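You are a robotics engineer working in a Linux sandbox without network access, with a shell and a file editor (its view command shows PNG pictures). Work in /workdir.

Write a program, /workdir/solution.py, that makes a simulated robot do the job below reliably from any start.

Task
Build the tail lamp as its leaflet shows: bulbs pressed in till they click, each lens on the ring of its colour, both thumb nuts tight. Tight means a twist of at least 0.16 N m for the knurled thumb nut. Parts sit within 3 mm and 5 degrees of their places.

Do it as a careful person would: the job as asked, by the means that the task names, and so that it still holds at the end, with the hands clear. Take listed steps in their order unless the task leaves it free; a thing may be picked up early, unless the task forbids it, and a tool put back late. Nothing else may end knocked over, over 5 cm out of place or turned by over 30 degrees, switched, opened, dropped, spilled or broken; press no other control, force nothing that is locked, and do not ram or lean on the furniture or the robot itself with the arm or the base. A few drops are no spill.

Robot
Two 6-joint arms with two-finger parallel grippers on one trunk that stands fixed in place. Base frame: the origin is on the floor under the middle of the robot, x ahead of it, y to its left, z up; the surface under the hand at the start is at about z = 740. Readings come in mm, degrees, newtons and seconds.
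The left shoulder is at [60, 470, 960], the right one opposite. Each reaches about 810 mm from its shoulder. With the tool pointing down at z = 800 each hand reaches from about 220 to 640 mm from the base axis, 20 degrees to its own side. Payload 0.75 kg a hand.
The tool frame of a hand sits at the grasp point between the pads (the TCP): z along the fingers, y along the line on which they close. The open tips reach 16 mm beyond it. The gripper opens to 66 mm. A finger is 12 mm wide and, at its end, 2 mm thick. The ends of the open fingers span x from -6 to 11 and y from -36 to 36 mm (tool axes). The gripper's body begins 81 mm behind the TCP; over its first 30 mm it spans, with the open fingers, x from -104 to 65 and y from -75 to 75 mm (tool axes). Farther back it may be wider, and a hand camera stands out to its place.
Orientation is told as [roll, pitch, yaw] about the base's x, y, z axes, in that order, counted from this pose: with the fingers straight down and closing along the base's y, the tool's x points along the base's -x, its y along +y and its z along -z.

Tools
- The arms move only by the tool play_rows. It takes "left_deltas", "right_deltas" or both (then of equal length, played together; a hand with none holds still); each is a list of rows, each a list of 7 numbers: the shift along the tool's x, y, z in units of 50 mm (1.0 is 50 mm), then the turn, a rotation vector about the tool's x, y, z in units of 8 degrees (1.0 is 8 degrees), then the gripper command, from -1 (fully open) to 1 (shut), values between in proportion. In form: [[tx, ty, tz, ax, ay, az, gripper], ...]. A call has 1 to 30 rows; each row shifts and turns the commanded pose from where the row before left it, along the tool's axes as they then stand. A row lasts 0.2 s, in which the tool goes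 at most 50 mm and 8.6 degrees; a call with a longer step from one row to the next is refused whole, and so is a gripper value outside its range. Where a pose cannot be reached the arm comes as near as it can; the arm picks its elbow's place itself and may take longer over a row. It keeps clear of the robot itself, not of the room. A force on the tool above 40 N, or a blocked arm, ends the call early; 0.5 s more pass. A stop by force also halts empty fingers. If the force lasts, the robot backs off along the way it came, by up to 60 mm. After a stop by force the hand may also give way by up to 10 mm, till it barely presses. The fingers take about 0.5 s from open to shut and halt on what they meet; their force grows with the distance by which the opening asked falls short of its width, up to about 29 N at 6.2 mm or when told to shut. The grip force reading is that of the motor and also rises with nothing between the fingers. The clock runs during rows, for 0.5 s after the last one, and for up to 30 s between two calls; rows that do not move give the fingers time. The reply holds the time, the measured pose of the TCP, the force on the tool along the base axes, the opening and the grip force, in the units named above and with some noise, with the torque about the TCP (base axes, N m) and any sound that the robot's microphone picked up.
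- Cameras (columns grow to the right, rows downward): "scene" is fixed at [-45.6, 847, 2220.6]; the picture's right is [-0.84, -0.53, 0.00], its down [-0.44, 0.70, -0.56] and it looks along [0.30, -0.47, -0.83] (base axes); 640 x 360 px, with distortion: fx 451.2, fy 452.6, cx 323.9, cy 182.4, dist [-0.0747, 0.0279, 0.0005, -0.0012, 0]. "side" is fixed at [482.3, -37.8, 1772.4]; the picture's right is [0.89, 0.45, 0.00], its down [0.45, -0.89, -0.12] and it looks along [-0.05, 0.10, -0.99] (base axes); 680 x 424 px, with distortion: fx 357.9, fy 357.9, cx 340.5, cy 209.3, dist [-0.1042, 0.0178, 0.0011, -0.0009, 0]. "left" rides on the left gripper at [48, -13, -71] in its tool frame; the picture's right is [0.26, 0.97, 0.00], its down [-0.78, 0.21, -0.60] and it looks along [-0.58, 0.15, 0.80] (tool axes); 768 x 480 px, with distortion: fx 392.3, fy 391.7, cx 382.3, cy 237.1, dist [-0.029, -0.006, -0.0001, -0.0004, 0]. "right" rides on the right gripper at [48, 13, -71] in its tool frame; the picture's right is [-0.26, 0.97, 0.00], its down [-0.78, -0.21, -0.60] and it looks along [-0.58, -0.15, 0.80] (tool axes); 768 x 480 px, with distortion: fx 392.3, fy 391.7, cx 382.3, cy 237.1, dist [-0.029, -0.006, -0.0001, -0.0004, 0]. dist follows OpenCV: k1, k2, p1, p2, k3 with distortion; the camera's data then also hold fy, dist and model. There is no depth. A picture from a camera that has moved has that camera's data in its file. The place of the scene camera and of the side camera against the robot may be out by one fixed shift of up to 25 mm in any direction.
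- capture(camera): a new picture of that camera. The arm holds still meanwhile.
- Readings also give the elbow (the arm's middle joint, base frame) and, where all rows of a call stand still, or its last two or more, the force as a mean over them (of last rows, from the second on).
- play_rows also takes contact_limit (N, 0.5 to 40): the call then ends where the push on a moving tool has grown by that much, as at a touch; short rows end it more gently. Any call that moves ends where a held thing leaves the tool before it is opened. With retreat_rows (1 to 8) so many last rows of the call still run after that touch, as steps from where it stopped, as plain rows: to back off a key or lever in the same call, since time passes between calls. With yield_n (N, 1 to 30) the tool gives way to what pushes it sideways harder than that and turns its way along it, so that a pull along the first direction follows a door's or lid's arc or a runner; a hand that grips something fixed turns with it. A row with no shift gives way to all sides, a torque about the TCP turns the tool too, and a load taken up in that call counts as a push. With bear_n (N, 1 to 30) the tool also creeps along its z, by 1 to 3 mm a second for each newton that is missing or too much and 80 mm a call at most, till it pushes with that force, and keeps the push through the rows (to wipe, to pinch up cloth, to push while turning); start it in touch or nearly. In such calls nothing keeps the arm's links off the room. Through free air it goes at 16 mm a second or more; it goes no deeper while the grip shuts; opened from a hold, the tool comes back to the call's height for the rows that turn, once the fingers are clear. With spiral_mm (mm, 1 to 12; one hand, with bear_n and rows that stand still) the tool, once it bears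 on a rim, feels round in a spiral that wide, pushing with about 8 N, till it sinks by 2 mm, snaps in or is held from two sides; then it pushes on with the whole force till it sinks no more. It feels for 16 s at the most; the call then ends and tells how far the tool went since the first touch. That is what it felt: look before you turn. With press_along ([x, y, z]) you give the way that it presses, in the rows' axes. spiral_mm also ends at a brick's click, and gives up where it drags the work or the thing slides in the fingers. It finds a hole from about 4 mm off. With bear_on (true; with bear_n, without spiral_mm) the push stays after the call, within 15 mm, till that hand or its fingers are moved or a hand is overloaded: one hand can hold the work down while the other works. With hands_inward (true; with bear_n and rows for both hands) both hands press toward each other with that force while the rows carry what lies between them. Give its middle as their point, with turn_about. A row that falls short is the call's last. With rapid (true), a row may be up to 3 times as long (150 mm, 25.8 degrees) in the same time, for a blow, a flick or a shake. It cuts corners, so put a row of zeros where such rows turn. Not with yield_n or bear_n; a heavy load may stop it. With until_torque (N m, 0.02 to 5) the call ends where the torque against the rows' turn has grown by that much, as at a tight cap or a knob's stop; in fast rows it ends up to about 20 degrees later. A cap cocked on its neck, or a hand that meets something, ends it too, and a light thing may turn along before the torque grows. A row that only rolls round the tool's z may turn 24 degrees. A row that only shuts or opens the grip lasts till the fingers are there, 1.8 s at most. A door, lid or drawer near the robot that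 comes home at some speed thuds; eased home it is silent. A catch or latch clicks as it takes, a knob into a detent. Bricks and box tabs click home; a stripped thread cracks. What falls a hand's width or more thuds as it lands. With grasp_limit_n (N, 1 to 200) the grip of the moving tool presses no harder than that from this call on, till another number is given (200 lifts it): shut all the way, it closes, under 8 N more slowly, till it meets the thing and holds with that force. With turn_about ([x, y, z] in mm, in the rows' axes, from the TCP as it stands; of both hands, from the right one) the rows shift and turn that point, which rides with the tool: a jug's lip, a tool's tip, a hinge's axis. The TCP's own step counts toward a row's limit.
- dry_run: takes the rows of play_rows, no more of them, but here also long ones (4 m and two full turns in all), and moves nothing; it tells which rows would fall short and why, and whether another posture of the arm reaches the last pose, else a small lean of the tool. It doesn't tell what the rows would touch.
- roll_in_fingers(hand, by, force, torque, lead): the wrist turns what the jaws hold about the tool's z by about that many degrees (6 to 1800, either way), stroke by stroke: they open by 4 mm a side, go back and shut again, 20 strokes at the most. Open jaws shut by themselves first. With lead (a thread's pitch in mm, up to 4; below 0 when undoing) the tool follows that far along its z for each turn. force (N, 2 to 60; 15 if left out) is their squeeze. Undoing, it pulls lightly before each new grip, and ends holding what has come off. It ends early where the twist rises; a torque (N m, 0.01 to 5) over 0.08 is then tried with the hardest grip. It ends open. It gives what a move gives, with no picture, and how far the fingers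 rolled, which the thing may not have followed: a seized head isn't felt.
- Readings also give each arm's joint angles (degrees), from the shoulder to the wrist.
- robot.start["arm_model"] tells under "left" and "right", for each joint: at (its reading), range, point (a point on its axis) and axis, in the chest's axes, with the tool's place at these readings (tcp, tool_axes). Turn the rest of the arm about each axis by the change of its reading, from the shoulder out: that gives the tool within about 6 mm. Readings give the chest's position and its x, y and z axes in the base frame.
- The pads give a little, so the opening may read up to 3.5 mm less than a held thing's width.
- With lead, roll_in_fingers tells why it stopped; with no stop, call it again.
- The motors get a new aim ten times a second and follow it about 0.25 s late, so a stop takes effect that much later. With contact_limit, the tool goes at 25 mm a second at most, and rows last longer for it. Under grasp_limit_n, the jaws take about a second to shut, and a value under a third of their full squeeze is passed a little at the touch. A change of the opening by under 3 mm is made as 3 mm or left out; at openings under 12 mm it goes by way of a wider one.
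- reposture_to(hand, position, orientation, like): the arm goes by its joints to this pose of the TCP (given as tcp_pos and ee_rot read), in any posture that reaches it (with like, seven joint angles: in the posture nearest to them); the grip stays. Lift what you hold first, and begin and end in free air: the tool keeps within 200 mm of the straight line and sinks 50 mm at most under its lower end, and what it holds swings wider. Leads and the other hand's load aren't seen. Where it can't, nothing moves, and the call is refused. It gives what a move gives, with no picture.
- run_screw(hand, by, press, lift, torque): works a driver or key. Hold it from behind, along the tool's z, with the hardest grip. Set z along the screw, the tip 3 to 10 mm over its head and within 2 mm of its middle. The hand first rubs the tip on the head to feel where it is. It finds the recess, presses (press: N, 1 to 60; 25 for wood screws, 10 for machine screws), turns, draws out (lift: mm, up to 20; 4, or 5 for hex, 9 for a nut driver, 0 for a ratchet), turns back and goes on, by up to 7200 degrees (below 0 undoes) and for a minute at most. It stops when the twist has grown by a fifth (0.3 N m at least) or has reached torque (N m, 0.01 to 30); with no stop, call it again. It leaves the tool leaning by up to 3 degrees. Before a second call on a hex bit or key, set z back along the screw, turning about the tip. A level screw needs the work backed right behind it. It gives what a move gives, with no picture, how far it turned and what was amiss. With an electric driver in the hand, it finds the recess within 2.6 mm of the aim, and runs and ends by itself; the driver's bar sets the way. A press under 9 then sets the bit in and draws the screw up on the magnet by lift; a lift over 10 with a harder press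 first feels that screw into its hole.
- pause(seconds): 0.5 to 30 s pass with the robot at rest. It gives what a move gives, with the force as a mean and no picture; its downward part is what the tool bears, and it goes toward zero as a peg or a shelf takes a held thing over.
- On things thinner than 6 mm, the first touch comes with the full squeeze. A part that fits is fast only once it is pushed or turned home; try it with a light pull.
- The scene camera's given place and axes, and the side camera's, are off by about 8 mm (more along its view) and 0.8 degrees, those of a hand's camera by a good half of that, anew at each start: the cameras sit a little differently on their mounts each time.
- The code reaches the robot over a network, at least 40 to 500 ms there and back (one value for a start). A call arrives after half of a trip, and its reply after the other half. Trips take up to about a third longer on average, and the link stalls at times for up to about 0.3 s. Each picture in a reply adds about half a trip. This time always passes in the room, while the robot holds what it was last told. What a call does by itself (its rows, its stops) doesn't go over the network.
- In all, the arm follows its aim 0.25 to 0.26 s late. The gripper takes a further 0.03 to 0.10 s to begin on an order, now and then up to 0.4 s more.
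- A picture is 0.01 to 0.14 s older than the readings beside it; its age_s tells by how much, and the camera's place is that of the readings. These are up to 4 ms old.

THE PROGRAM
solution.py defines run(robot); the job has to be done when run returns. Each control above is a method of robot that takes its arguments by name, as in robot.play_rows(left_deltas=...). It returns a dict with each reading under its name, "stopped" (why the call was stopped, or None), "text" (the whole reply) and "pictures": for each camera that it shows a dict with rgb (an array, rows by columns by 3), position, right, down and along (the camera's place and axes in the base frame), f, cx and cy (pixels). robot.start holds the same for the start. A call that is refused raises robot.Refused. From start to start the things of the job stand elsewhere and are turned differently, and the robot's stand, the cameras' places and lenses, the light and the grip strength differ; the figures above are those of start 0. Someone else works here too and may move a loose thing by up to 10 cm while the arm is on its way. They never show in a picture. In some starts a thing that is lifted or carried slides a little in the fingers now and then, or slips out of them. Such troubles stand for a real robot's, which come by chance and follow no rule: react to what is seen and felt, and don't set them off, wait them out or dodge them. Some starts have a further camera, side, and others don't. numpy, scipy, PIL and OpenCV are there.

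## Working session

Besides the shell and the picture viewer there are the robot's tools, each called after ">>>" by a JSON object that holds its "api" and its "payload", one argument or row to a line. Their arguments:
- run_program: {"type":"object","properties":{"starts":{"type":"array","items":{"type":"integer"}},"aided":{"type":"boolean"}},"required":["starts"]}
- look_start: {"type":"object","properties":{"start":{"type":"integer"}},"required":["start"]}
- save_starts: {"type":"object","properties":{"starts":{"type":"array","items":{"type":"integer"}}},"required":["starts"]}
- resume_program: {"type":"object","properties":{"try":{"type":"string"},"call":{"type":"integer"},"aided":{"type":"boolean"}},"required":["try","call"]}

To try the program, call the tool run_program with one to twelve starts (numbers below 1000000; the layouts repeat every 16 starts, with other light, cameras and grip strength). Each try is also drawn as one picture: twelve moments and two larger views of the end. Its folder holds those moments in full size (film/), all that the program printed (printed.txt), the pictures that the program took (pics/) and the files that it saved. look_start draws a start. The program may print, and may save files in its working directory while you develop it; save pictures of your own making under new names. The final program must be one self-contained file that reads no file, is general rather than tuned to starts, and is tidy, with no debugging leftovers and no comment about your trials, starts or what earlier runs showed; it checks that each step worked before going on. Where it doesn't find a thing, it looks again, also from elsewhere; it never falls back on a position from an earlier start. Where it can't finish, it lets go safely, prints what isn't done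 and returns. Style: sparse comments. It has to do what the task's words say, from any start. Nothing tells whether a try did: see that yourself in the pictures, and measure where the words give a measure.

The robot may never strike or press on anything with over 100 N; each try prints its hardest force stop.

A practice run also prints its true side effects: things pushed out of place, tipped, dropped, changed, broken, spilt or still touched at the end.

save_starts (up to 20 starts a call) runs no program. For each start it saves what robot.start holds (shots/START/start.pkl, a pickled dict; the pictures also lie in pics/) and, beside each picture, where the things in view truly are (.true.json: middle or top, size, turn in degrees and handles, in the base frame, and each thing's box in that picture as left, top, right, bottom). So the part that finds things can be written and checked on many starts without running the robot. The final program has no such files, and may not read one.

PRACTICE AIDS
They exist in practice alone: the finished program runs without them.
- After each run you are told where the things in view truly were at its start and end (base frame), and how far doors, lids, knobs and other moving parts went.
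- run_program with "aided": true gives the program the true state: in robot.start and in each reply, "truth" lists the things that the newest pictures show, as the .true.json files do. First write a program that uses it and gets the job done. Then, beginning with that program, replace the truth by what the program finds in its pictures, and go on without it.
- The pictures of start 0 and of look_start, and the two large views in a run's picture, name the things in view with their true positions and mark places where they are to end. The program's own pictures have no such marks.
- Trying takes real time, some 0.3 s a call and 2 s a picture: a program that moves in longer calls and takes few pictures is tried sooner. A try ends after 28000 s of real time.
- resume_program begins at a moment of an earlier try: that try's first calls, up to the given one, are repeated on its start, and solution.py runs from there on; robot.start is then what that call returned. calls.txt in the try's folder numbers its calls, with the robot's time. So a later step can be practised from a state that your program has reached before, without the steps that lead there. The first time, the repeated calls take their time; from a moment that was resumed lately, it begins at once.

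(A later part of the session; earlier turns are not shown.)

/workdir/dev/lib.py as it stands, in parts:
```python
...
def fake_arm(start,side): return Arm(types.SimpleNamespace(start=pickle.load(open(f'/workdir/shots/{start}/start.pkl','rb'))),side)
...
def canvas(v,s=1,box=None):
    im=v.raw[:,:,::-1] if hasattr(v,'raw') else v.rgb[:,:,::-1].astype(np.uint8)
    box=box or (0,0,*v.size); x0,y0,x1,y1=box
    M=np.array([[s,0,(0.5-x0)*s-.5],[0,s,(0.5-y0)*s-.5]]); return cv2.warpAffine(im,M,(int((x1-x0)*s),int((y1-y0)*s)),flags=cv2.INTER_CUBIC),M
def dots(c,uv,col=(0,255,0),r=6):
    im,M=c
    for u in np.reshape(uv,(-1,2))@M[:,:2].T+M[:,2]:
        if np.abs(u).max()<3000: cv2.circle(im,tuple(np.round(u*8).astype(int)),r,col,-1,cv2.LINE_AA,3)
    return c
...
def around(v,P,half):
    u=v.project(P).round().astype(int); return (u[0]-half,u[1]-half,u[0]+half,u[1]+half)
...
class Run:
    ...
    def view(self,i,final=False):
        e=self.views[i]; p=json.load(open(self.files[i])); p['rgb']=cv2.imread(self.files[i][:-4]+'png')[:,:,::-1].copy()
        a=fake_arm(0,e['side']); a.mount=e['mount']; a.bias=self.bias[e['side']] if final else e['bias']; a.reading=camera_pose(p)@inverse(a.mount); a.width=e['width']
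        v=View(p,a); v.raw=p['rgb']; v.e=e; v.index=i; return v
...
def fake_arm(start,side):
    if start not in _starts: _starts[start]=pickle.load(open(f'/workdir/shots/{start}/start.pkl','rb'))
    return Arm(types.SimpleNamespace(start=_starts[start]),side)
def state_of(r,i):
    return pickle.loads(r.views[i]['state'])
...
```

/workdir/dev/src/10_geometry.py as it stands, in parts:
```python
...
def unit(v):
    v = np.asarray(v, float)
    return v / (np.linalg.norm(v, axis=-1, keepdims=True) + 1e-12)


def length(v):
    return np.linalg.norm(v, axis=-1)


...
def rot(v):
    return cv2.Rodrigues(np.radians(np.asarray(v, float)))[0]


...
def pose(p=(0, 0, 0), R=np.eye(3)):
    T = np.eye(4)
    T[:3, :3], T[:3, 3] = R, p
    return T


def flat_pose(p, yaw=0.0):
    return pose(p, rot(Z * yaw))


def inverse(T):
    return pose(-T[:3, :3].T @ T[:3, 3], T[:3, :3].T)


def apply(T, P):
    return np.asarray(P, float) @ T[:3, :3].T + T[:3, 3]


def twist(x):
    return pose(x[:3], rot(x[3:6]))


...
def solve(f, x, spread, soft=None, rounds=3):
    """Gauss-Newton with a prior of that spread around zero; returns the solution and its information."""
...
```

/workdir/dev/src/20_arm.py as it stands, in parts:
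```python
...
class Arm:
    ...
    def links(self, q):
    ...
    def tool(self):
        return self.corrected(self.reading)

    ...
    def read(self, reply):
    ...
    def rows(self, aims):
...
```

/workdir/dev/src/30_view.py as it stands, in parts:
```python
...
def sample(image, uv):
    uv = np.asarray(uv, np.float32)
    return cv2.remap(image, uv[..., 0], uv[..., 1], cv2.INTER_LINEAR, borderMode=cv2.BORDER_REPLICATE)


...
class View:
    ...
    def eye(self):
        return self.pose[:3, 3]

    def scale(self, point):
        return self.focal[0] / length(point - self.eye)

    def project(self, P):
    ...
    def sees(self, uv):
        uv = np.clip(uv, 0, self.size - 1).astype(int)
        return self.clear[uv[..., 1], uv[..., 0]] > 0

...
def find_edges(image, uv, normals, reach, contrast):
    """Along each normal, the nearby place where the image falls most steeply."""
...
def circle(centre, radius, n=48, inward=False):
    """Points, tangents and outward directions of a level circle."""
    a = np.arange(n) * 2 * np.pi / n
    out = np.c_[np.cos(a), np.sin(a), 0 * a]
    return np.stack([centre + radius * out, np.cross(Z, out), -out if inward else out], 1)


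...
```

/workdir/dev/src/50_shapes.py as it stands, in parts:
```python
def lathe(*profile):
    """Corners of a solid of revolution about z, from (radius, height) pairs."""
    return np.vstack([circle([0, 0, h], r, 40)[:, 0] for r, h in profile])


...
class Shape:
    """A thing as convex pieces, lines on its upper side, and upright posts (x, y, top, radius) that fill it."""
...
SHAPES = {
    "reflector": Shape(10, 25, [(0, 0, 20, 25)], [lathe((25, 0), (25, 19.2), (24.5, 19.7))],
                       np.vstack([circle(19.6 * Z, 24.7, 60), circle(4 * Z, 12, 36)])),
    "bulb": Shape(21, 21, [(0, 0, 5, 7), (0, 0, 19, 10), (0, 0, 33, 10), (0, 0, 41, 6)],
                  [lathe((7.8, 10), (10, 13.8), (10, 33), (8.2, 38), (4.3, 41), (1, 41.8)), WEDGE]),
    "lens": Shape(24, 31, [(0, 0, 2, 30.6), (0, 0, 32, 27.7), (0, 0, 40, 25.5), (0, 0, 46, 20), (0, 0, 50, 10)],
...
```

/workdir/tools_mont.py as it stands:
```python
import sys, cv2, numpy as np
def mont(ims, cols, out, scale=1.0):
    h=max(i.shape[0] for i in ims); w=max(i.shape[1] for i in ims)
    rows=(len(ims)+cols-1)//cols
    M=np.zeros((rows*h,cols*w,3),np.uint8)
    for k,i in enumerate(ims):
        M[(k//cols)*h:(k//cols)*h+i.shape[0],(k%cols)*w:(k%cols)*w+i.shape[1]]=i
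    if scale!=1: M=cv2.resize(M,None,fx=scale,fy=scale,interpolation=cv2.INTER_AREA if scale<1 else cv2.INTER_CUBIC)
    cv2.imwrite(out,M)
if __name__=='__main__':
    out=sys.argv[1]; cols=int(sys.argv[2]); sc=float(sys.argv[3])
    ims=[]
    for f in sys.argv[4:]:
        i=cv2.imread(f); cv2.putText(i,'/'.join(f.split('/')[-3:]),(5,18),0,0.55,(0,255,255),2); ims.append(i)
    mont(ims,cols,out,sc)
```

```bash
cd /workdir; cat dev/q3.py; python dev/q3.py; ls -t tmp | head -3; grep -n "view\|in hand\|seen\|at \|push" runs/009_start9/out.txt | head -70
```

```text
exec(open('/workdir/dev/lib.py').read())
r=Run('009_start9'); ims=[]
for i in (8,9,10,22,23,24):
    v=r.view(i); S=state_of(r,8 if i<20 else 22); held=S['arms'][v.e['side']]['held']; T=v.tool@held
    ims.append(label(canvas(v,3,around(v,apply(T,18*Z),100)),i)[0][::-1,::-1].copy()); 
    if i in (8,22): ims[-1]=fit_pic(v,SHAPES['bulb'],T,c=canvas(v,3,around(v,apply(T,18*Z),100)))[0][::-1,::-1].copy()
    print(held[:3,3],held[:3,2])
mont(ims,3,'tmp/a.png')
for j in r.joints:
    if 176<j[0]<189 or 296<j[0]<321: print(j[0],j[2],j[6],'slack',j[5]-j[6],j[7])
[12.99 -0.21 40.56] [-0.33  0.01 -0.94]
[12.99 -0.21 40.56] [-0.33  0.01 -0.94]
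[12.99 -0.21 40.56] [-0.33  0.01 -0.94]
[14.97 -0.   41.08] [-0.32  0.   -0.95]
[14.97 -0.   41.08] [-0.32  0.   -0.95]
[14.97 -0.   41.08] [-0.32  0.   -0.95]
177 move [ 65.25  28.8  111.7  -12.13  49.15 -39.27] slack [ 0.34  1.24  1.15  0.45 -1.83 -0.21] [0.1 0.6 2. ]
178 settle [ 65.25  28.8  111.7  -12.13  49.15 -39.27] slack [ 0.34  2.    2.02  0.98 -3.43 -0.42] [0.2 0.2 1. ]
179 settle [ 65.25  28.8  111.7  -12.13  49.15 -39.27] slack [ 0.34  2.75  2.89  1.5  -5.03 -0.63] [0.2 0.7 1.7]
180 settle [ 65.25  28.8  111.7  -12.13  49.15 -39.27] slack [ 0.34  3.51  3.75  2.02 -6.64 -0.83] [0.2 0.8 1.4]
181 settle [ 65.25  28.8  111.7  -12.13  49.15 -39.27] slack [ 0.34  4.26  4.62  2.54 -8.24 -1.04] [1.2 1.2 0.7]
182 settle [ 65.25  28.8  111.7  -12.13  49.15 -39.27] slack [ 0.34  5.02  5.49  3.06 -9.84 -1.25] [0.5 0.  1.7]
183 settle [ 65.25  28.8  111.7  -12.13  49.15 -39.27] slack [  0.34   5.77   6.35   3.59 -11.44  -1.46] [0.2 0.3 2.1]
184 settle [ 65.25  28.8  111.7  -12.13  49.15 -39.27] slack [  0.34   6.53   7.22   4.11 -13.04  -1.67] [0.7 0.3 0.8]
185 settle [ 65.25  28.8  111.7  -12.13  49.15 -39.27] slack [  0.34   7.28   8.09   4.63 -14.64  -1.88] [0.6 0.5 0.5]
186 settle [ 65.25  28.8  111.7  -12.13  49.15 -39.27] slack [  0.34   8.04   8.96   5.15 -16.24  -2.08] [ 0.8 -0.3  1.5]
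187 settle [ 65.25  28.8  111.7  -12.13  49.15 -39.27] slack [  0.34   8.79   9.82   5.68 -17.84  -2.29] [0.5 0.  1.9]
188 set_opening [ 65.27  28.82 111.7  -11.96  48.98 -39.36] slack [  0.31   8.77   9.83   5.51 -17.67  -2.2 ] [-0.09  0.89  3.13]
297 settle [ 61.61  45.95  72.38 -33.87  51.09  78.07] slack [ 0.27  0.25  0.66  0.06 -0.43  0.76] [-0.2 -0.8  3.9]
298 settle [ 61.57  45.97  72.39 -33.82  50.86  78.18] slack [ 0.31  0.36  0.86  0.38 -0.55  1.05] [-1.3 -1.1 10.2]
299 settle [ 61.56  46.03  72.34 -33.93  50.77  78.52] slack [ 0.39  0.42  1.13  0.1  -0.61  1.12] [-1.4 -2.5  9.2]
300 settle [ 61.69  45.99  72.6  -34.56  50.58  79.12] slack [ 0.36  0.56  1.1   0.64 -0.42  0.74] [-0.9 -1.1 13.6]
301 settle [ 61.71  45.83  72.99 -34.87  50.16  79.44] slack [ 0.33  0.79  0.88  1.28 -0.    0.33] [-0.9 -2.5 14.4]
302 settle [ 61.65  45.8   73.02 -34.71  50.06  79.29] slack [0.39 0.93 0.96 1.47 0.16 0.37] [ 2.1  3.7 13.5]
303 settle [ 61.65  45.8   73.02 -34.71  50.06  79.46] slack [ 0.47  1.26  1.12  1.47 -0.28  0.77] [-0.3 -1.5 14.7]
304 settle [ 61.69  45.73  73.24 -35.03  49.82  80.11] slack [ 0.5   1.66  1.06  1.79 -0.11  0.27] [-0.7 -3.  21.6]
305 settle [ 61.69  45.77  73.17 -34.9   49.91  79.93] slack [ 0.5   1.98  1.14  2.03  0.2  -0.03] [-0.8 -1.4 21.2]
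306 settle [ 61.66  45.73  73.28 -34.26  49.83  79.  ] slack [ 0.54  2.32  1.15  1.59 -0.13  0.61] [-2.8 -3.6 23.1]
307 settle [ 61.66  45.74  73.32 -34.27  49.74  79.12] slack [ 0.53  2.6   1.22  1.33 -0.19  0.89] [-3.5 -5.4 24.8]
308 settle [ 62.4   47.29  73.53 -34.1   49.57  79.62] slack [-0.21  1.35  1.01  0.92 -0.01  0.67] [-1.8  1.7 14.9]
309 settle [ 62.44  47.3   73.57 -34.38  49.6   80.9 ] slack [-0.73 -0.63 -0.15  0.53  0.89 -0.41] [1.4 4.8 2.8]
310 settle [ 61.35  47.26  73.1  -34.49  50.91  79.88] slack [-0.13 -1.1  -0.35  0.14  0.13 -0.2 ] [-0.3 -0.9  0.8]
311 settle [ 61.38  47.25  73.09 -34.87  50.27  79.82] slack [ 0.23 -1.61 -0.59  0.35  0.26 -0.28] [1.9 2.1 0.9]
312 settle [ 61.72  46.81  72.81 -34.59  50.57  79.53] slack [ 0.26 -1.66 -0.58  0.51  0.36 -0.09] [1.2 1.1 0.5]
313 settle [ 61.7   46.85  71.97 -34.34  50.69  79.35] slack [ 0.28 -1.7  -0.04  0.52 -0.16 -0.11] [ 0.3 -0.6  0.4]
314 settle [ 61.66  46.8   72.08 -34.17  50.35  79.24] slack [ 0.32 -1.64  0.11  0.51  0.19 -0.18] [3.5 5.2 0.8]
315 settle [ 61.69  46.92  72.27 -34.22  50.28  79.34] slack [ 0.29 -0.15  0.43  0.03 -0.02  0.22] [-0.7 -1.   0.7]
316 settle [ 61.7   47.11  72.25 -34.35  50.28  79.24] slack [ 0.28 -0.24  0.7  -0.04 -0.14  0.43] [0.2 0.3 0.9]
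317 settle [ 61.71  47.04  73.02 -34.5   50.04  79.31] slack [ 0.27 -0.17  0.07  0.11  0.1   0.46] [0.4 2.1 0.5]
318 settle [ 61.71  47.08  72.95 -34.5   50.12  79.37] slack [ 0.27 -0.21 -0.18  0.11  0.02  0.61] [-0.4 -1.8  0.7]
319 settle [ 61.71  47.04  73.01 -34.47  50.01  79.71] slack [ 0.27 -0.17 -0.56  0.08  0.13  0.4 ] [-2.6 -3.7  0.5]
320 settle [ 61.69  47.07  72.61 -34.76  50.03  79.9 ] slack [ 0.29 -0.2  -0.45  0.3   0.11 -0.15] [-2.1 -4.5  1.5]
a.png
b.png
resume.py
2:  view 0 c174 r take job
4:  view 1 c176 r take job
9:  view 2 c192 r look_at_load pass_over
10:   in hand 0.73 [-0.25  5.83 -1.57 -8.69  0.18 -0.03]
11:  view 3 c194 l pass_over job
12:  view 4 c195 r pass_over job
13:  view 5 c197 l pass_over job
14:   seen 0.43 [-0.87 -1.65 -1.68  0.25  0.6  -0.  ] error [-2.82 -0.33 -4.18  0.44  0.86 -0.2 ]
15:  view 6 c199 l pass_over job
16:   seen 0.38 [-2.28 -1.57 -2.54  0.3   0.24  0.  ] error [-2.31 -1.29 -3.03  0.28  0.52 -0.13]
17:  view 7 c200 r pass_over job
19:== checkpoint passed72 call 214 view 8 clock 256.7
20:  view 8 c216 l look_at_load job
21:   in hand 0.92 [-3.79 -1.6   0.21 -0.47  4.07 -0.02]
23:  view 9 c218 l look_at_load job
24:   in hand 0.89 [-0.95 -0.45  2.78  0.07  2.21  0.04]
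26:  view 10 c220 l look_at_load job
27:   in hand 0.82 [ 2.03  0.89  3.35  0.52 -1.9  -0.03]
29:   at 15 [ 0.71 -1.55 14.8 ] [-0.5 -0.8  0.8]
30:   at 12.5 [-0.01  0.3  11.89] [-2.4  3.5 -0.3]
31:   at 10 [1.21 0.49 9.81] [1.5 0.  7.1]
32:   at 7 [-2.7   0.18  5.61] [-2.9  4.2  0.6]
33:  view 11 c243 l look_at_load job
34:   in hand 0.78 [ 0.66  1.18  0.83  0.47 -0.82 -0.03]
35:   push 2 [ 0.53 -2.15  4.47] [-0.1  0.2  1. ] 18.5
36:   push -3 [ 1.88 -3.    2.41] [-1.74  1.11  4.99] 18.5
37:   push -8 [ 2.66 -3.52  1.38] [-4.66  4.24 11.85] 18.5
39:   push -13 [ 4.47 -5.02  0.4 ] [-5.88  6.18 17.16] 18.5
40:   push -18 [ 5.79 -6.42  0.34] [-5.17  5.18 19.33] 18.5
41:   push -23 [ 7.51 -8.14  0.03] [-6.63  7.4  23.79] 18.5
42:   push -28 [ 8.78 -8.84 -3.39] [-6.79  7.62 25.4 ] 18.5
43:   push -33 [ 9.73 -8.74 -7.95] [-6.21  7.85 24.76] 18.5
44:   push -38 [ 11.97 -11.55  -7.94] [-7.93  9.83 28.63] 18.5
45:  view 12 c253 l look_at_load job
46:   in hand 0.76 [ 2.99  0.29  4.65  0.37 -5.39  0.22]
47:  view 13 c257 l job logged
50:  view 14 c259 l take job
52:  view 15 c261 l take job
57:  view 16 c273 l look_at_load pass_over
58:   in hand 0.99 [-0.12  0.4   0.21 -0.34  0.11 -0.03]
59:  view 17 c275 r pass_over job
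60:  view 18 c276 l pass_over job
61:  view 19 c278 r pass_over job
62:   seen 0.89 [ 0.39  0.41  0.08  0.63 -0.84  0.  ] error [ 0.36  1.84  0.17  0.36 -0.03  0.23]
63:  view 20 c280 r pass_over job
64:   seen 0.81 [ 0.88 -0.15 -0.09 -0.22 -1.4   0.  ] error [-0.57  2.02 -1.12  0.13  0.33  0.15]
65:  view 21 c281 l pass_over job
67:== checkpoint passed0 call 290 view 22 clock 342.1
68:  view 22 c292 r look_at_load job
69:   in hand 0.69 [-4.44  0.5   4.28 -0.08  8.29 -0.09]
71:  view 23 c294 r look_at_load job
72:   in hand 0.83 [ 0.11  0.03  2.39  0.02  3.53 -0.03]
74:  view 24 c296 r look_at_load job
75:   in hand 0.72 [-1.67 -0.02  0.91 -0.12  0.54  0.04]
77:   at 15 [ 1.86  0.95 17.56] [ 2.1  3.7 13.5]
78:   at 12.5 [-9.65  1.21 -0.9 ] [-1.8  1.7 14.9]
79:   at 10 [ 1.36  2.39 11.83] [3.5 5.2 0.8]
80:   at 7 [0.77 0.05 7.09] [-2.1 -4.5  1.5]
81:  view 25 c321 r look_at_load job
82:   in hand 0.73 [-1.56  0.17  3.07  0.08 -0.92 -0.04]
83:   push 2 [ 0.36 -2.3   0.31] [-3.3 -1.6  1. ] 18.2
84:   push -3 [ 1.64 -0.25 -0.57] [-3.39 -5.08  7.36] 18.2
85:   push -8 [ 3.3   1.46 -0.75] [-4.7  -5.61 10.8 ] 18.2
86:   push -13 [ 4.91  2.52 -0.83] [-4.99 -5.8  14.85] 18.2
87:   push -18 [ 6.55  4.22 -0.91] [-5.8  -6.65 18.86] 18.2
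88:   push -23 [ 8.43  6.61 -1.07] [-5.58 -7.05 20.58] 18.2
89:   push -28 [ 9.52  7.73 -1.05] [-6.3  -8.36 23.04] 18.2
90:   push -33 [12.46 10.56 -1.  ] [-5.46 -6.91 25.11] 18.2
91:   push -38 [13.32 11.35 -1.18] [ -7.83 -10.32  28.75] 18.2
92:  view 26 c331 r look_at_load job
```

View /workdir/tmp/a.png

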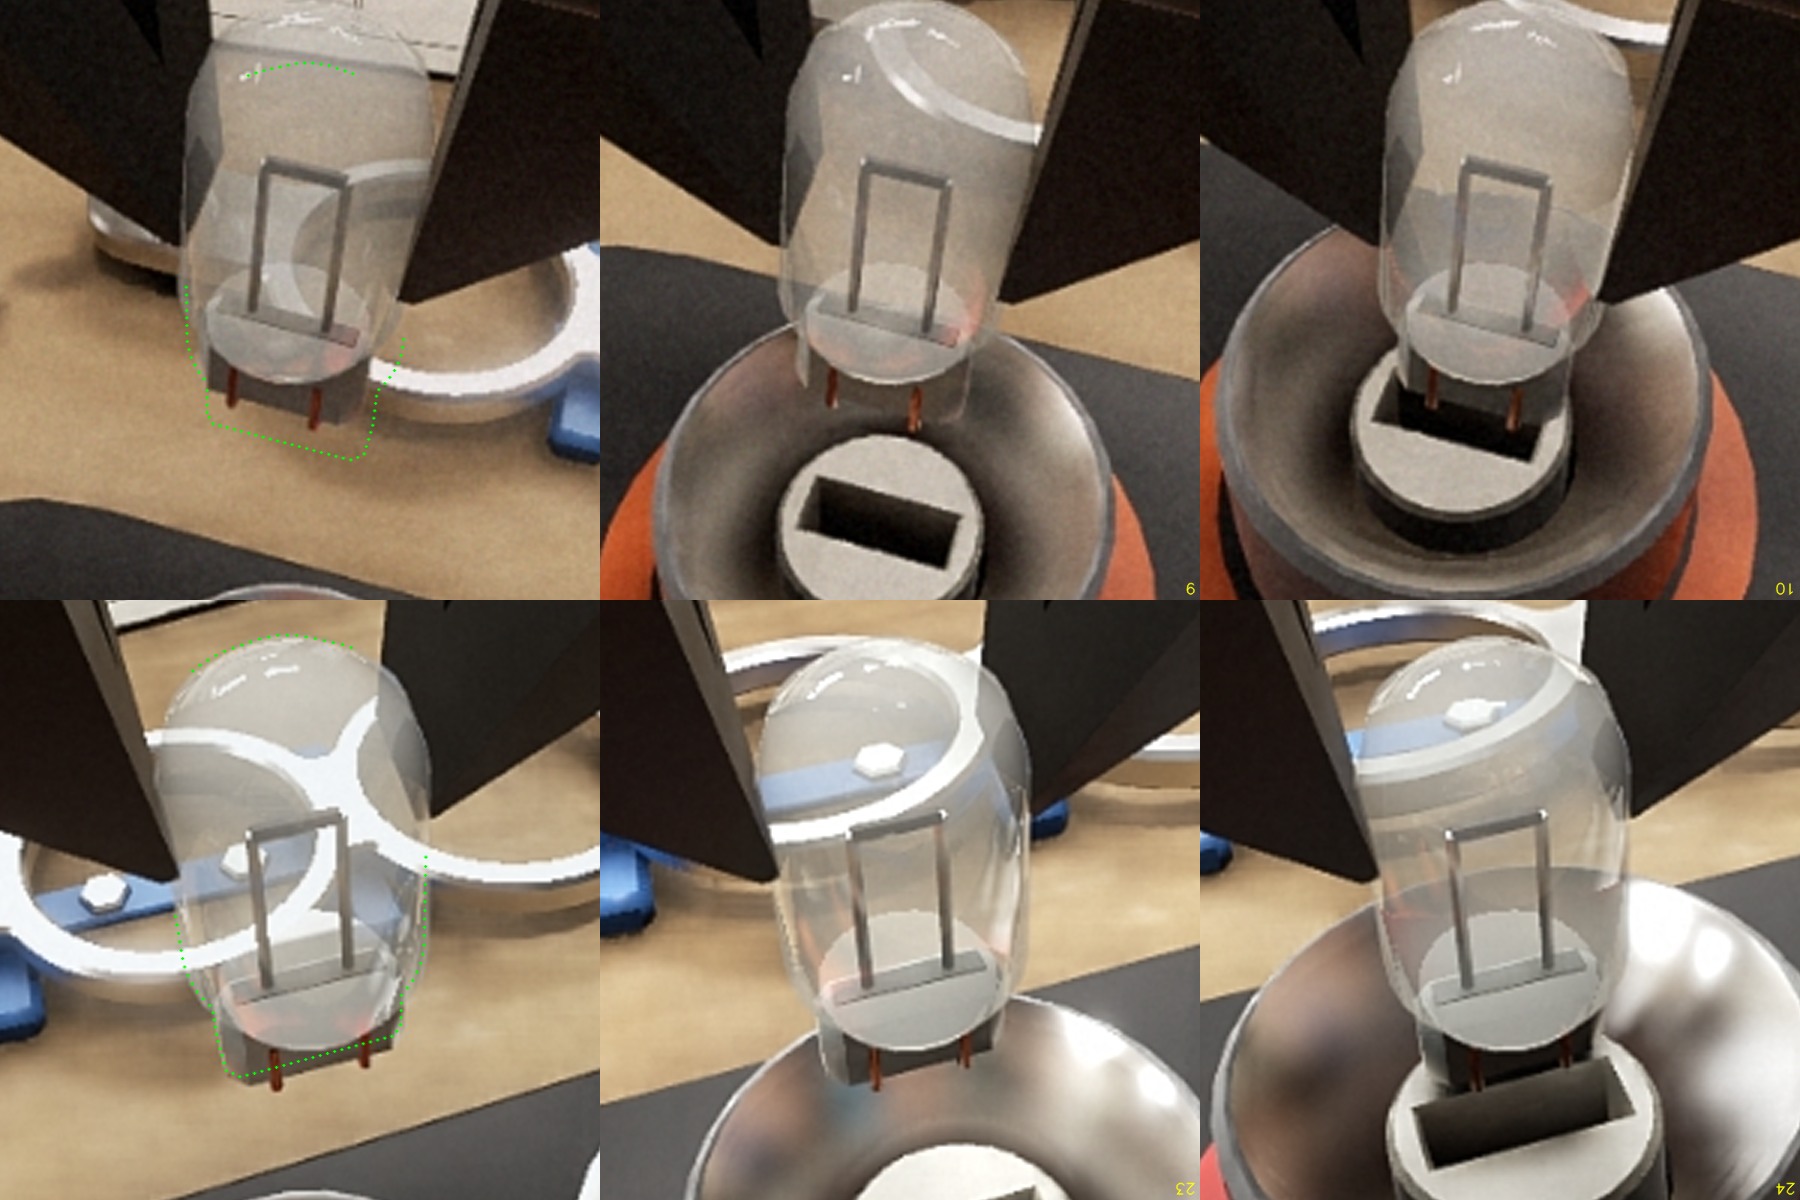

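```bash
cd /workdir; cat > dev/w1.py <<'E'
exec(open('/workdir/dev/lib.py').read())
from scipy.optimize import minimize
r=Run('009_start9')
def rod(a,b,rad):
    a,b=np.array(a,float),np.array(b,float); d=unit(b-a); u=unit(np.cross(d,X if abs(d[0])<.9 else Y)); w=np.cross(d,u)
    t=np.arange(12)*np.pi/6; ring=rad*(np.outer(np.cos(t),u)+np.outer(np.sin(t),w)); return np.vstack([a+ring,b+ring])
def model(g):
    a,s0,s1,rw,R,sd,cy,cx,c0,rc=g
    wires=Shape(21,21,[(0,0,1,1)],[rod([0,-a,s1],[0,a,s1],rw),rod([0,-a,s0],[0,-a,s1],rw),rod([0,a,s0],[0,a,s1],rw)])
    cont=Shape(21,21,[(0,0,1,1)],[rod([cx,-cy,c0],[cx,-cy,5],rc),rod([cx,cy,c0],[cx,cy,5],rc)])
    disc=Shape(21,21,[(0,0,1,1)],lines=circle(sd*Z,R,60))
    return [wires,cont,disc,SHAPES['bulb']]
g=np.array([3.75,11,26,0.5,8,10,4.2,3,0,0.5])
V={}
for i in (8,9,10,22,23,24):
    v=r.view(i); S=state_of(r,8 if i<20 else 22); held=S['arms'][v.e['side']]['held']
    if held[0,0]<0: held=held@flat_pose([0,0,0],180)
    V[i]=(v,held)
def score(v,P,n):
    uv=v.project(P); c=length(sample(v.tones,uv+n*0.8)-sample(v.tones,uv-n*0.8)); return np.sqrt(np.minimum(c,25))*v.sees(uv)
def edges(v,T,g):
    E=[s.edges(v,T) for s in model(g)]; return np.vstack([e[0] for e in E]),np.vstack([e[1] for e in E])
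def match(vs,held,g,spread,n=3000):
    v=vs[0]; frame=pose([3.5,0,5]); P,nn=edges(v,v.tool@held,g); P=apply(inverse(frame)@held,P); best=np.zeros(6); rng=np.random.default_rng(0)
    for s in (1,.4,.15,.05):
        xs=best+s*np.array(spread)*rng.standard_normal((n,6)); xs[0]=best
        Q=P+xs[:,None,:3]+np.cross(np.radians(xs[:,None,3:]),P)
        sc=sum(score(v,apply(v.tool@frame,Q),nn).mean(1) for v in vs)/len(vs); best=xs[sc.argmax()]
    return frame@twist(best)@inverse(frame)@held,sc.max()
if __name__=='__main__':
    ims=[]
    for grp in ((8,9,10),(22,23,24)):
        vs=[V[i][0] for i in grp]; held=V[grp[0]][1]
        for sp in ([3,.4,3,.5,4,.5],[1,.3,1,.5,1.5,.5]): held,s=match(vs,held,g,sp); print(held[:3,3],held[:3,2],s)
        for i in grp: V[i]=(V[i][0],held)
        v=vs[1]; T=v.tool@held; c=canvas(v,5,around(v,apply(T,18*Z),85)); ims.append(dots(c,v.project(apply(T,edges(v,T,g)[0])),(0,255,0),8)[0][::-1,::-1].copy())
    mont(ims,2,'tmp/a.png')
E
python dev/w1.py
```

```text
[10.5   1.45 39.22] [-0.39 -0.02 -0.92] 2.9417179
[10.64  1.45 38.95] [-0.38 -0.02 -0.92] 2.9752254
[16.04 -0.04 41.96] [-0.39 -0.01 -0.92] 3.2522962
[16.02 -0.11 42.48] [-0.4  -0.02 -0.92] 3.2794886
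```

View /workdir/tmp/a.png

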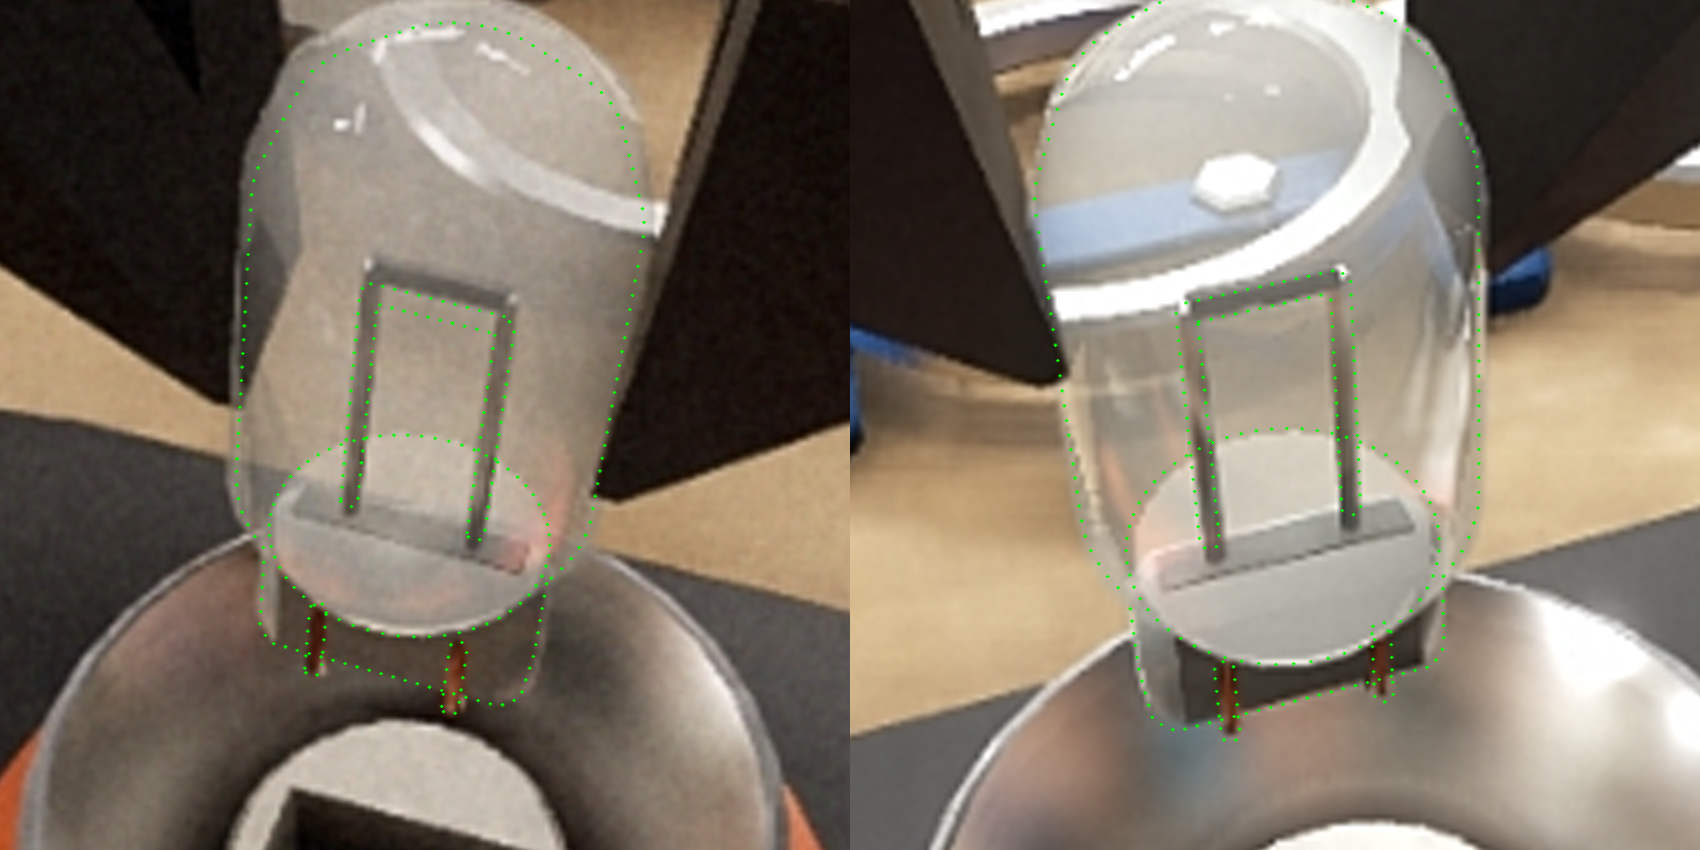

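```bash
cd /workdir; cat > dev/w2.py <<'E'
__name__='x'
exec(open('/workdir/dev/w1.py').read())
ims=[]
for i in (15,16,19):
    v=r.view(i); S=state_of(r,17)['arms']
    if i==16: T=v.tool@S['left']['held']
    elif i==15: T=[p[1] for p in state_of(r,16)['parts']+[state_of(r,16)['arms']['left']['load']]][-1]
    else: T=S['left']['load'][1]
    s=v.scale(apply(T,20*Z)); c=canvas(v,22/s,around(v,apply(T,20*Z),int(14*s*2)))
    for z in range(0,45,5): dots(c,v.project(apply(T,z*Z)),(0,0,255),12)
    ims.append(cv2.resize(c[0],(640,640)))
mont(ims,3,'tmp/a.png')
E
python dev/w2.py
```

```text
(no output)
```

View /workdir/tmp/a.png

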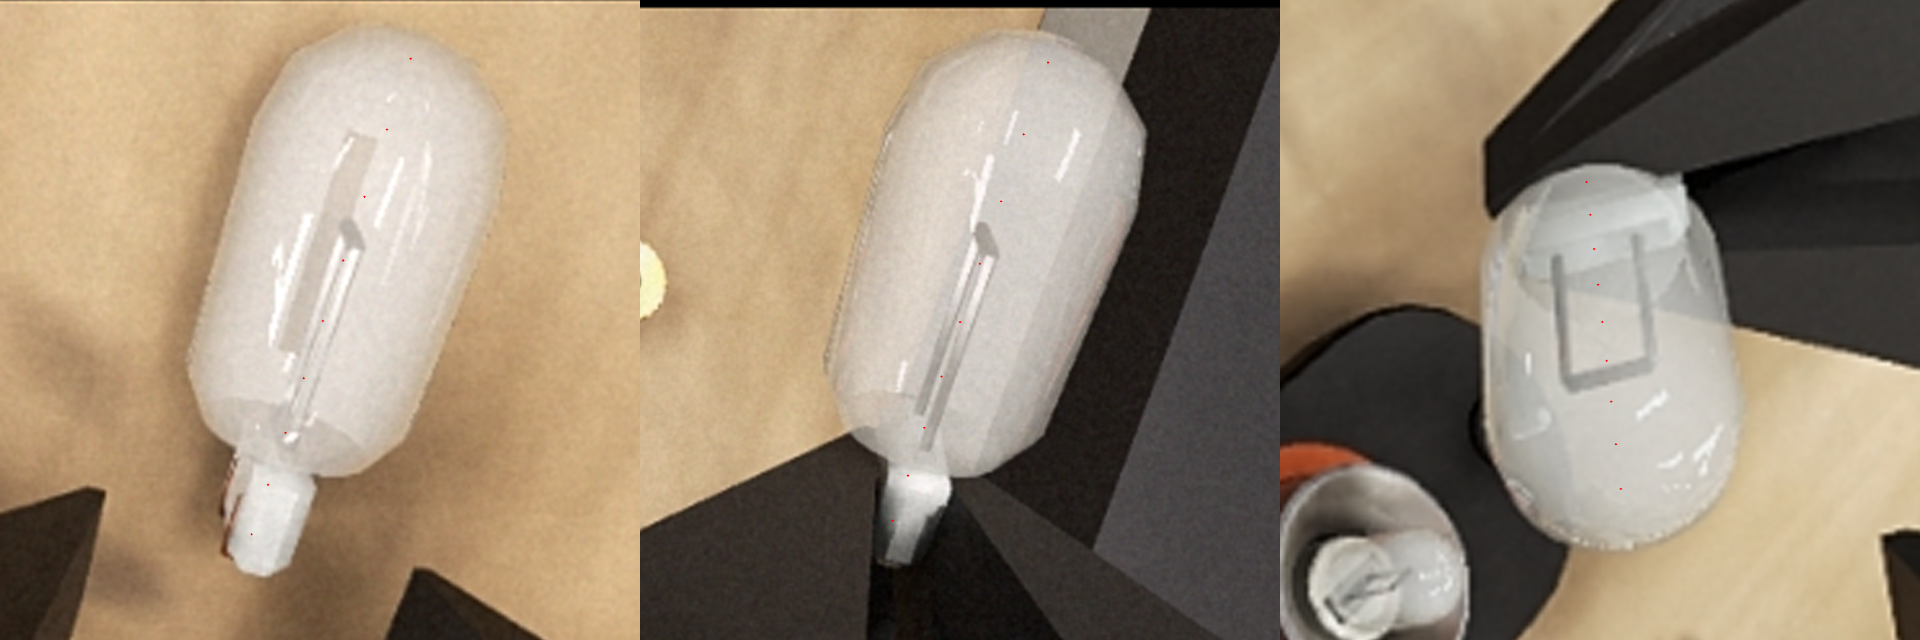

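```bash
cd /workdir; cat > dev/w3.py <<'E'
__name__='x'
exec(open('/workdir/dev/w1.py').read())
from scipy.optimize import least_squares
def model(g):
    a,s1,rw,R,sd,cy,cx,rc,h1,h2,r3,h3,r4,h4,wy,wx=g
    wires=Shape(21,21,[(0,0,1,1)],[rod([0,-a,s1],[0,a,s1],rw),rod([0,-a,11],[0,-a,s1],rw),rod([0,a,11],[0,a,s1],rw)])
    cont=Shape(21,21,[(0,0,1,1)],[rod([cx,-cy,1.5],[cx,-cy,5],rc),rod([cx,cy,1.5],[cx,cy,5],rc)])
    disc=Shape(21,21,[(0,0,1,1)],lines=circle(sd*Z,R,60))
    W=np.array([[i * x, j * y, z] for i in (-1, 1) for j in (-1, 1) for x, y, z in ((wx-1, wy-1, 0), (wx, wy-1, 1), (wx-1, wy, 1), (wx, wy-1, 10), (wx-1, wy, 10))])
    return [wires,cont,disc,Shape(21,21,[(0,0,1,1)],[lathe((R,sd),(10,h1),(10,h2),(r3,h3),(r4,h4),(0.5,42)),W])]
g=np.array([3.6,26.4,0.45,7.6,9.7,4,2.8,0.4,13.8,33,8.2,38,4.3,41,8,2.8])
G={'A':(8,9,10),'B':(22,23,24),'C':(15,),'D':(16,),'E':(19,)}
views={i:r.view(i) for k in G for i in G[k]}
S=state_of(r,17)['arms']
P0={'A':pose([12.5,0.9,35],rot(Y*-157.5)),'B':pose([17,0,40],rot(Y*-157.5)),'D':S['left']['held'],'C':inverse(views[15].tool)@state_of(r,16)['arms']['left']['load'][1],'E':inverse(views[19].tool)@S['left']['load'][1]}
for k in 'AB':
    P0[k]=V[G[k][0]][1]
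    for v in [views[i] for i in G[k]]: v.clear[:]=1
    for sp in ([3,.6,3,.5,4,.5],[1,.3,1,.5,1.5,.5]): P0[k],s=match([views[i] for i in G[k]],P0[k],g,sp)
for k in 'CDE':
    T=P0[k]
    if apply(inverse(T),[48,0,-71])[0]<0: P0[k]=T@flat_pose([0,0,0],180)
def dist(uv,pts,n): 
    k=np.argmin(length(uv[:,None]-pts[None]),1); return np.sum((uv-pts[k])*n[k],1)
x=np.r_[g,np.zeros(30)]; C=pose(20*Z)
def poses(x): return {k:P0[k]@C@twist(x[16+6*j:22+6*j])@inverse(C) for j,k in enumerate(G)}
for reach in (4,3,2,1.5,1.5):
    obs=[]
    for k,T in poses(x).items():
        for i in G[k]:
            v=views[i]
            for m,s in enumerate(model(x[:16])):
                if m==1 and k in 'CDE': continue
                P,n=s.edges(v,v.tool@T); uv=v.project(apply(v.tool@T,P)); f,ok=find_edges(v.tones,uv,n,reach if m>1 else min(reach,2),2.5); ok&=v.sees(uv); obs.append((k,i,m,f[ok]))
    def res(x):
        Ts=poses(x); M=model(x[:16]); out=[]; cache={}
        for k,i,m,f in obs:
            v=views[i]; T=v.tool@Ts[k]
            if (k,m) not in cache: P,n=M[m].edges(v,T); cache[k,m]=v.project(apply(T,P)),n
            out.append(dist(f,*cache[k,m]))
        return np.concatenate(out+[(x[:16]-g)*1.0,x[16:]*0.3])
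    def jac(x):
        return np.stack([(res(x+0.05*e)-res(x-0.05*e))/0.1 for e in np.eye(len(x))],1)
    for it in range(2):
        rr=res(x); J=np.clip(jac(x),-15,15); w=1/(1+(rr/0.7)**2); x=x-np.linalg.solve(J.T@(J*w[:,None]),J.T@(w*rr))
    print(reach,x[:16],np.median(np.abs(rr)))
ims=[]
for k,T in poses(x).items():
    print(k,T[:3,3],T[:3,2],T[:3,1]); v=views[G[k][len(G[k])//2]]; T=v.tool@T; s=v.scale(apply(T,20*Z))
    c=canvas(v,19/s,around(v,apply(T,20*Z),int(21*s if k in 'AB' else 25*s))); ims.append(cv2.resize(dots(c,v.project(apply(T,edges(v,T,x[:16])[0])),(0,255,0),8)[0],(640,640)))
mont(ims,3,'tmp/a.png')
E
time python dev/w3.py
```

```text
4 [ 3.5  26.61  0.47  7.53  9.81  4.    2.86  0.42 13.88 33.23  8.45 37.95  4.6  41.02  7.94  2.62] 0.27970189298981113
3 [ 3.48 26.72  0.48  7.51  9.92  3.99  2.81  0.41 14.02 33.2   8.49 38.    4.61 41.14  7.93  2.53] 0.2762238449323908
2 [ 3.48 26.79  0.48  7.5   9.98  3.98  2.86  0.42 14.12 33.17  8.49 38.05  4.56 41.21  7.94  2.49] 0.27291340911958367
1.5 [ 3.48 26.8   0.48  7.49  9.97  3.98  2.88  0.42 14.14 33.15  8.49 38.05  4.62 41.18  7.96  2.5 ] 0.2710234616761269
1.5 [ 3.48 26.8   0.48  7.5  10.    3.97  2.86  0.41 14.15 33.16  8.49 38.04  4.61 41.18  7.95  2.47] 0.27445175485835205
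A [12.64  0.45 33.64] [-0.37 -0.02 -0.93] [ 0.01 -1.    0.02]
B [16.46  0.08 40.74] [-0.35 -0.   -0.94] [ 0.02 -1.   -0.  ]
C [ 1.35  1.51 29.2 ] [1.   0.01 0.01] [ 0.01  0.01 -1.  ]
D [ 3.33 -0.08  7.1 ] [1. 0. 0.] [ 0.    0.01 -1.  ]
E [15.17  2.14 87.81] [-0.33 -0.01 -0.94] [-0.   -1.    0.01]
real	0m18.110s
user	0m19.001s
sys	0m0.556s
```

View /workdir/tmp/a.png

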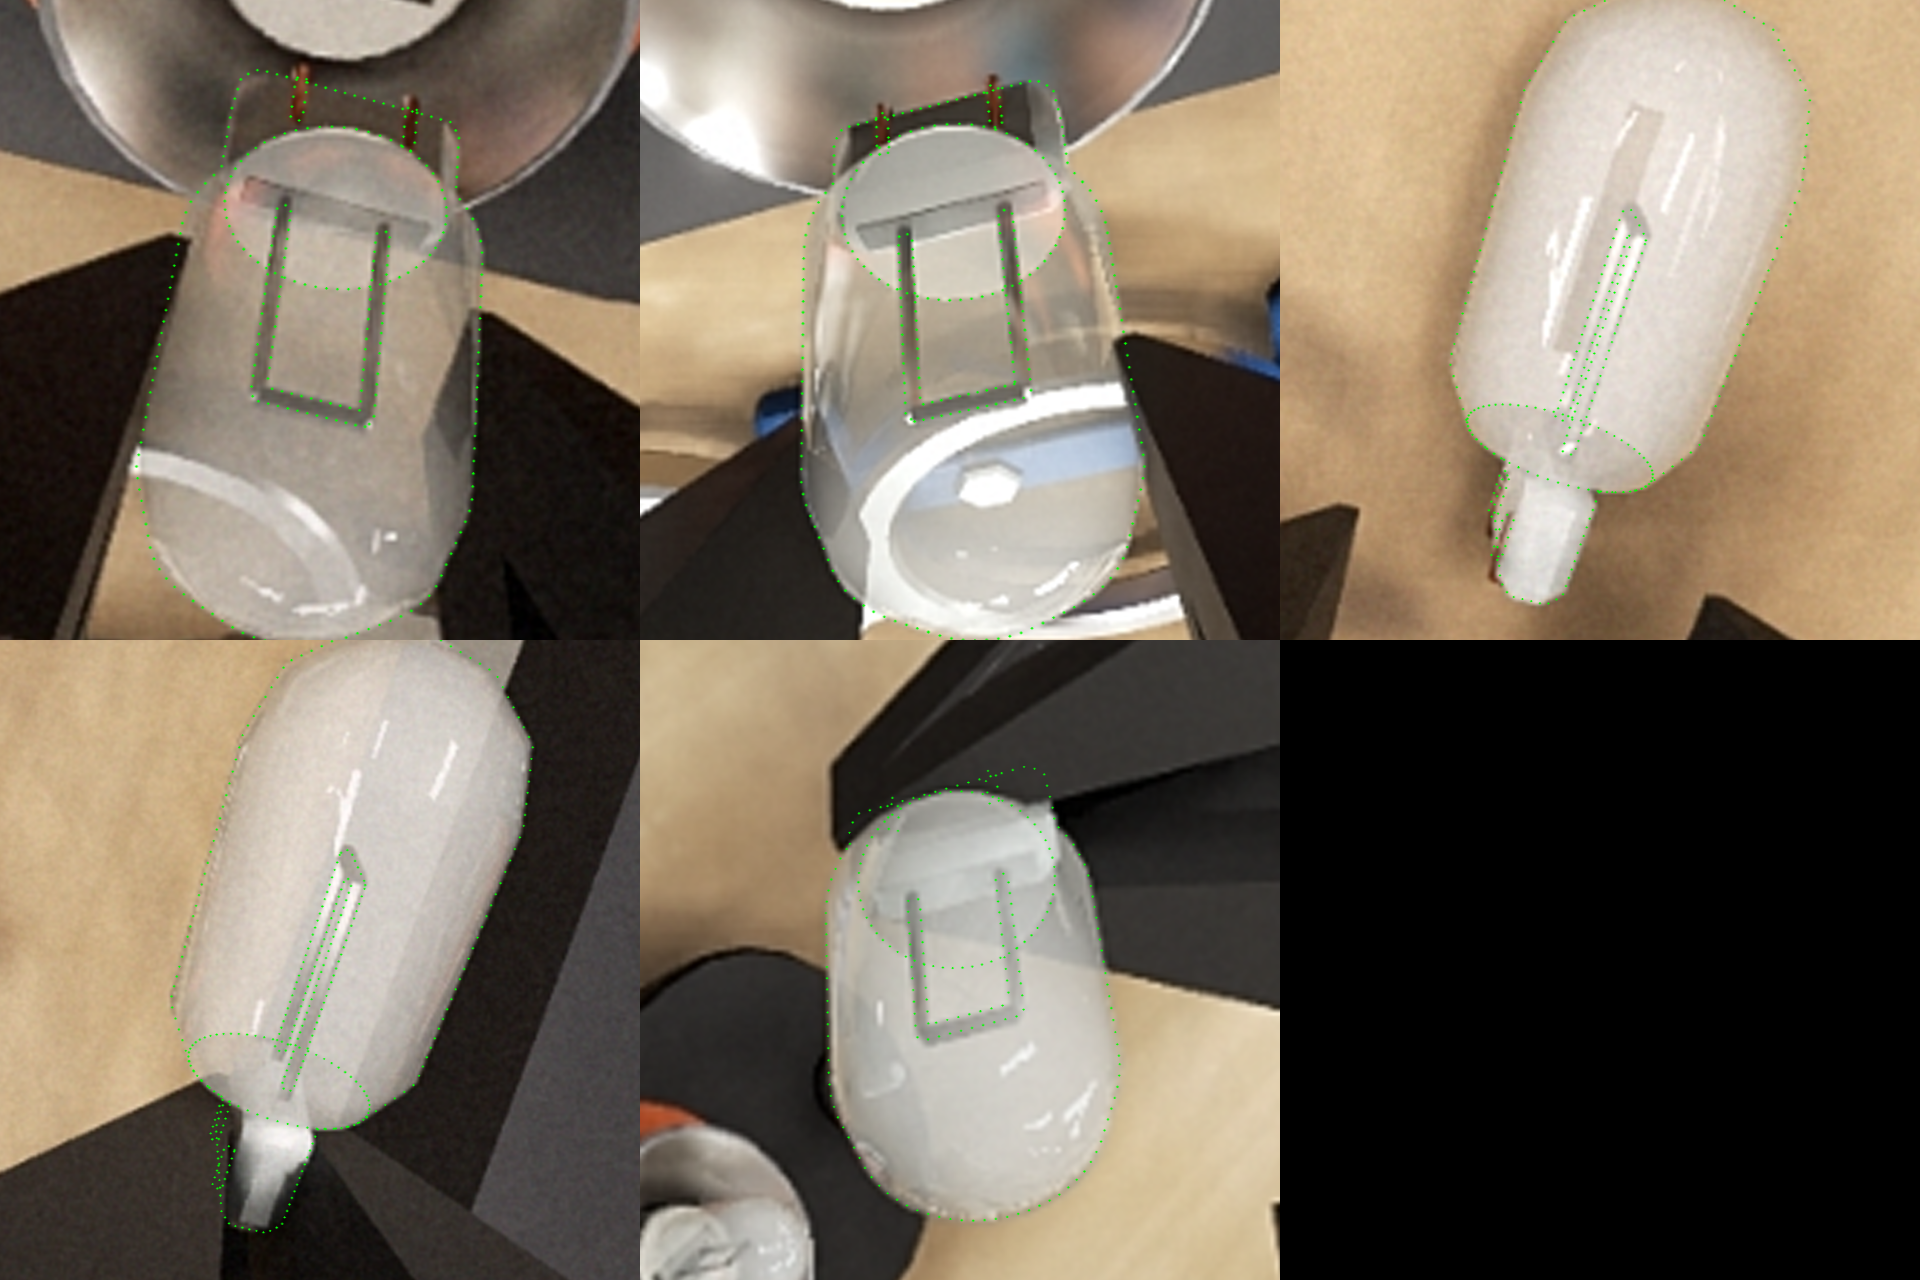

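```bash
cd /workdir; cat > dev/j1.py <<'E'
exec(open('/workdir/dev/lib.py').read())
def levers(a,q):
    out=[]
    def pts(q):
        e,w,T=a.links(q); return np.array([e[2],w[2],T[2,2]*100,T[2,0]*100])
    return np.array([(pts(q+0.1*e)-pts(q))/np.radians(0.1) for e in np.eye(6)])/100
for name in sys.argv[1:]:
    r=Run(name)
    for side in ('left','right'):
        a=fake_arm(0,side); J=[j for j in r.joints if j[1]==side]; rows=[]
        for p,j in zip(J,J[1:]):
            if j[2]=='move' and length(j[7])<6: rows.append((j[6]-p[6],j[5]-j[6],levers(a,j[6]),j[6]))
        s=''
        for k in range(6):
            R=[x for x in rows if abs(x[0][k])>1.0]; y=np.array([x[1][k] for x in R]); sg=np.array([np.sign(x[0][k]) for x in R]); L=np.array([x[2][k] for x in R])
            g={0:0*sg,1:L[:,0]*.5+L[:,1]*.5+.3*L[:,2],2:L[:,1]+.6*L[:,2]}.get(k,L[:,2])
            A=np.c_[np.ones(len(y)),sg,g,sg*np.abs(g)] if k in(1,2) else np.c_[np.ones(len(y)),sg,g,L[:,3]]
            w=np.ones(len(y))
            for _ in range(8): c=np.linalg.solve(A.T@(A*w[:,None])+1e-3*np.eye(4),A.T@(w*y)); e=y-A@c; w=1/(1+(e/.2)**2)
            s+=f' | q{k} {c} {1.48*np.median(np.abs(e)):.2f}'
        print(name[-7:],side[0],s)
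E
python dev/j1.py 008_start0 008_start9 008_start10 010_start13 010_start4
```

```text
Traceback (most recent call last):
  File "/workdir/dev/j1.py", line 10, in <module>
    a=fake_arm(0,side); J=[j for j in r.joints if j[1]==side]; rows=[]
                                      ^^^^^^^^
AttributeError: 'Run' object has no attribute 'joints'
```

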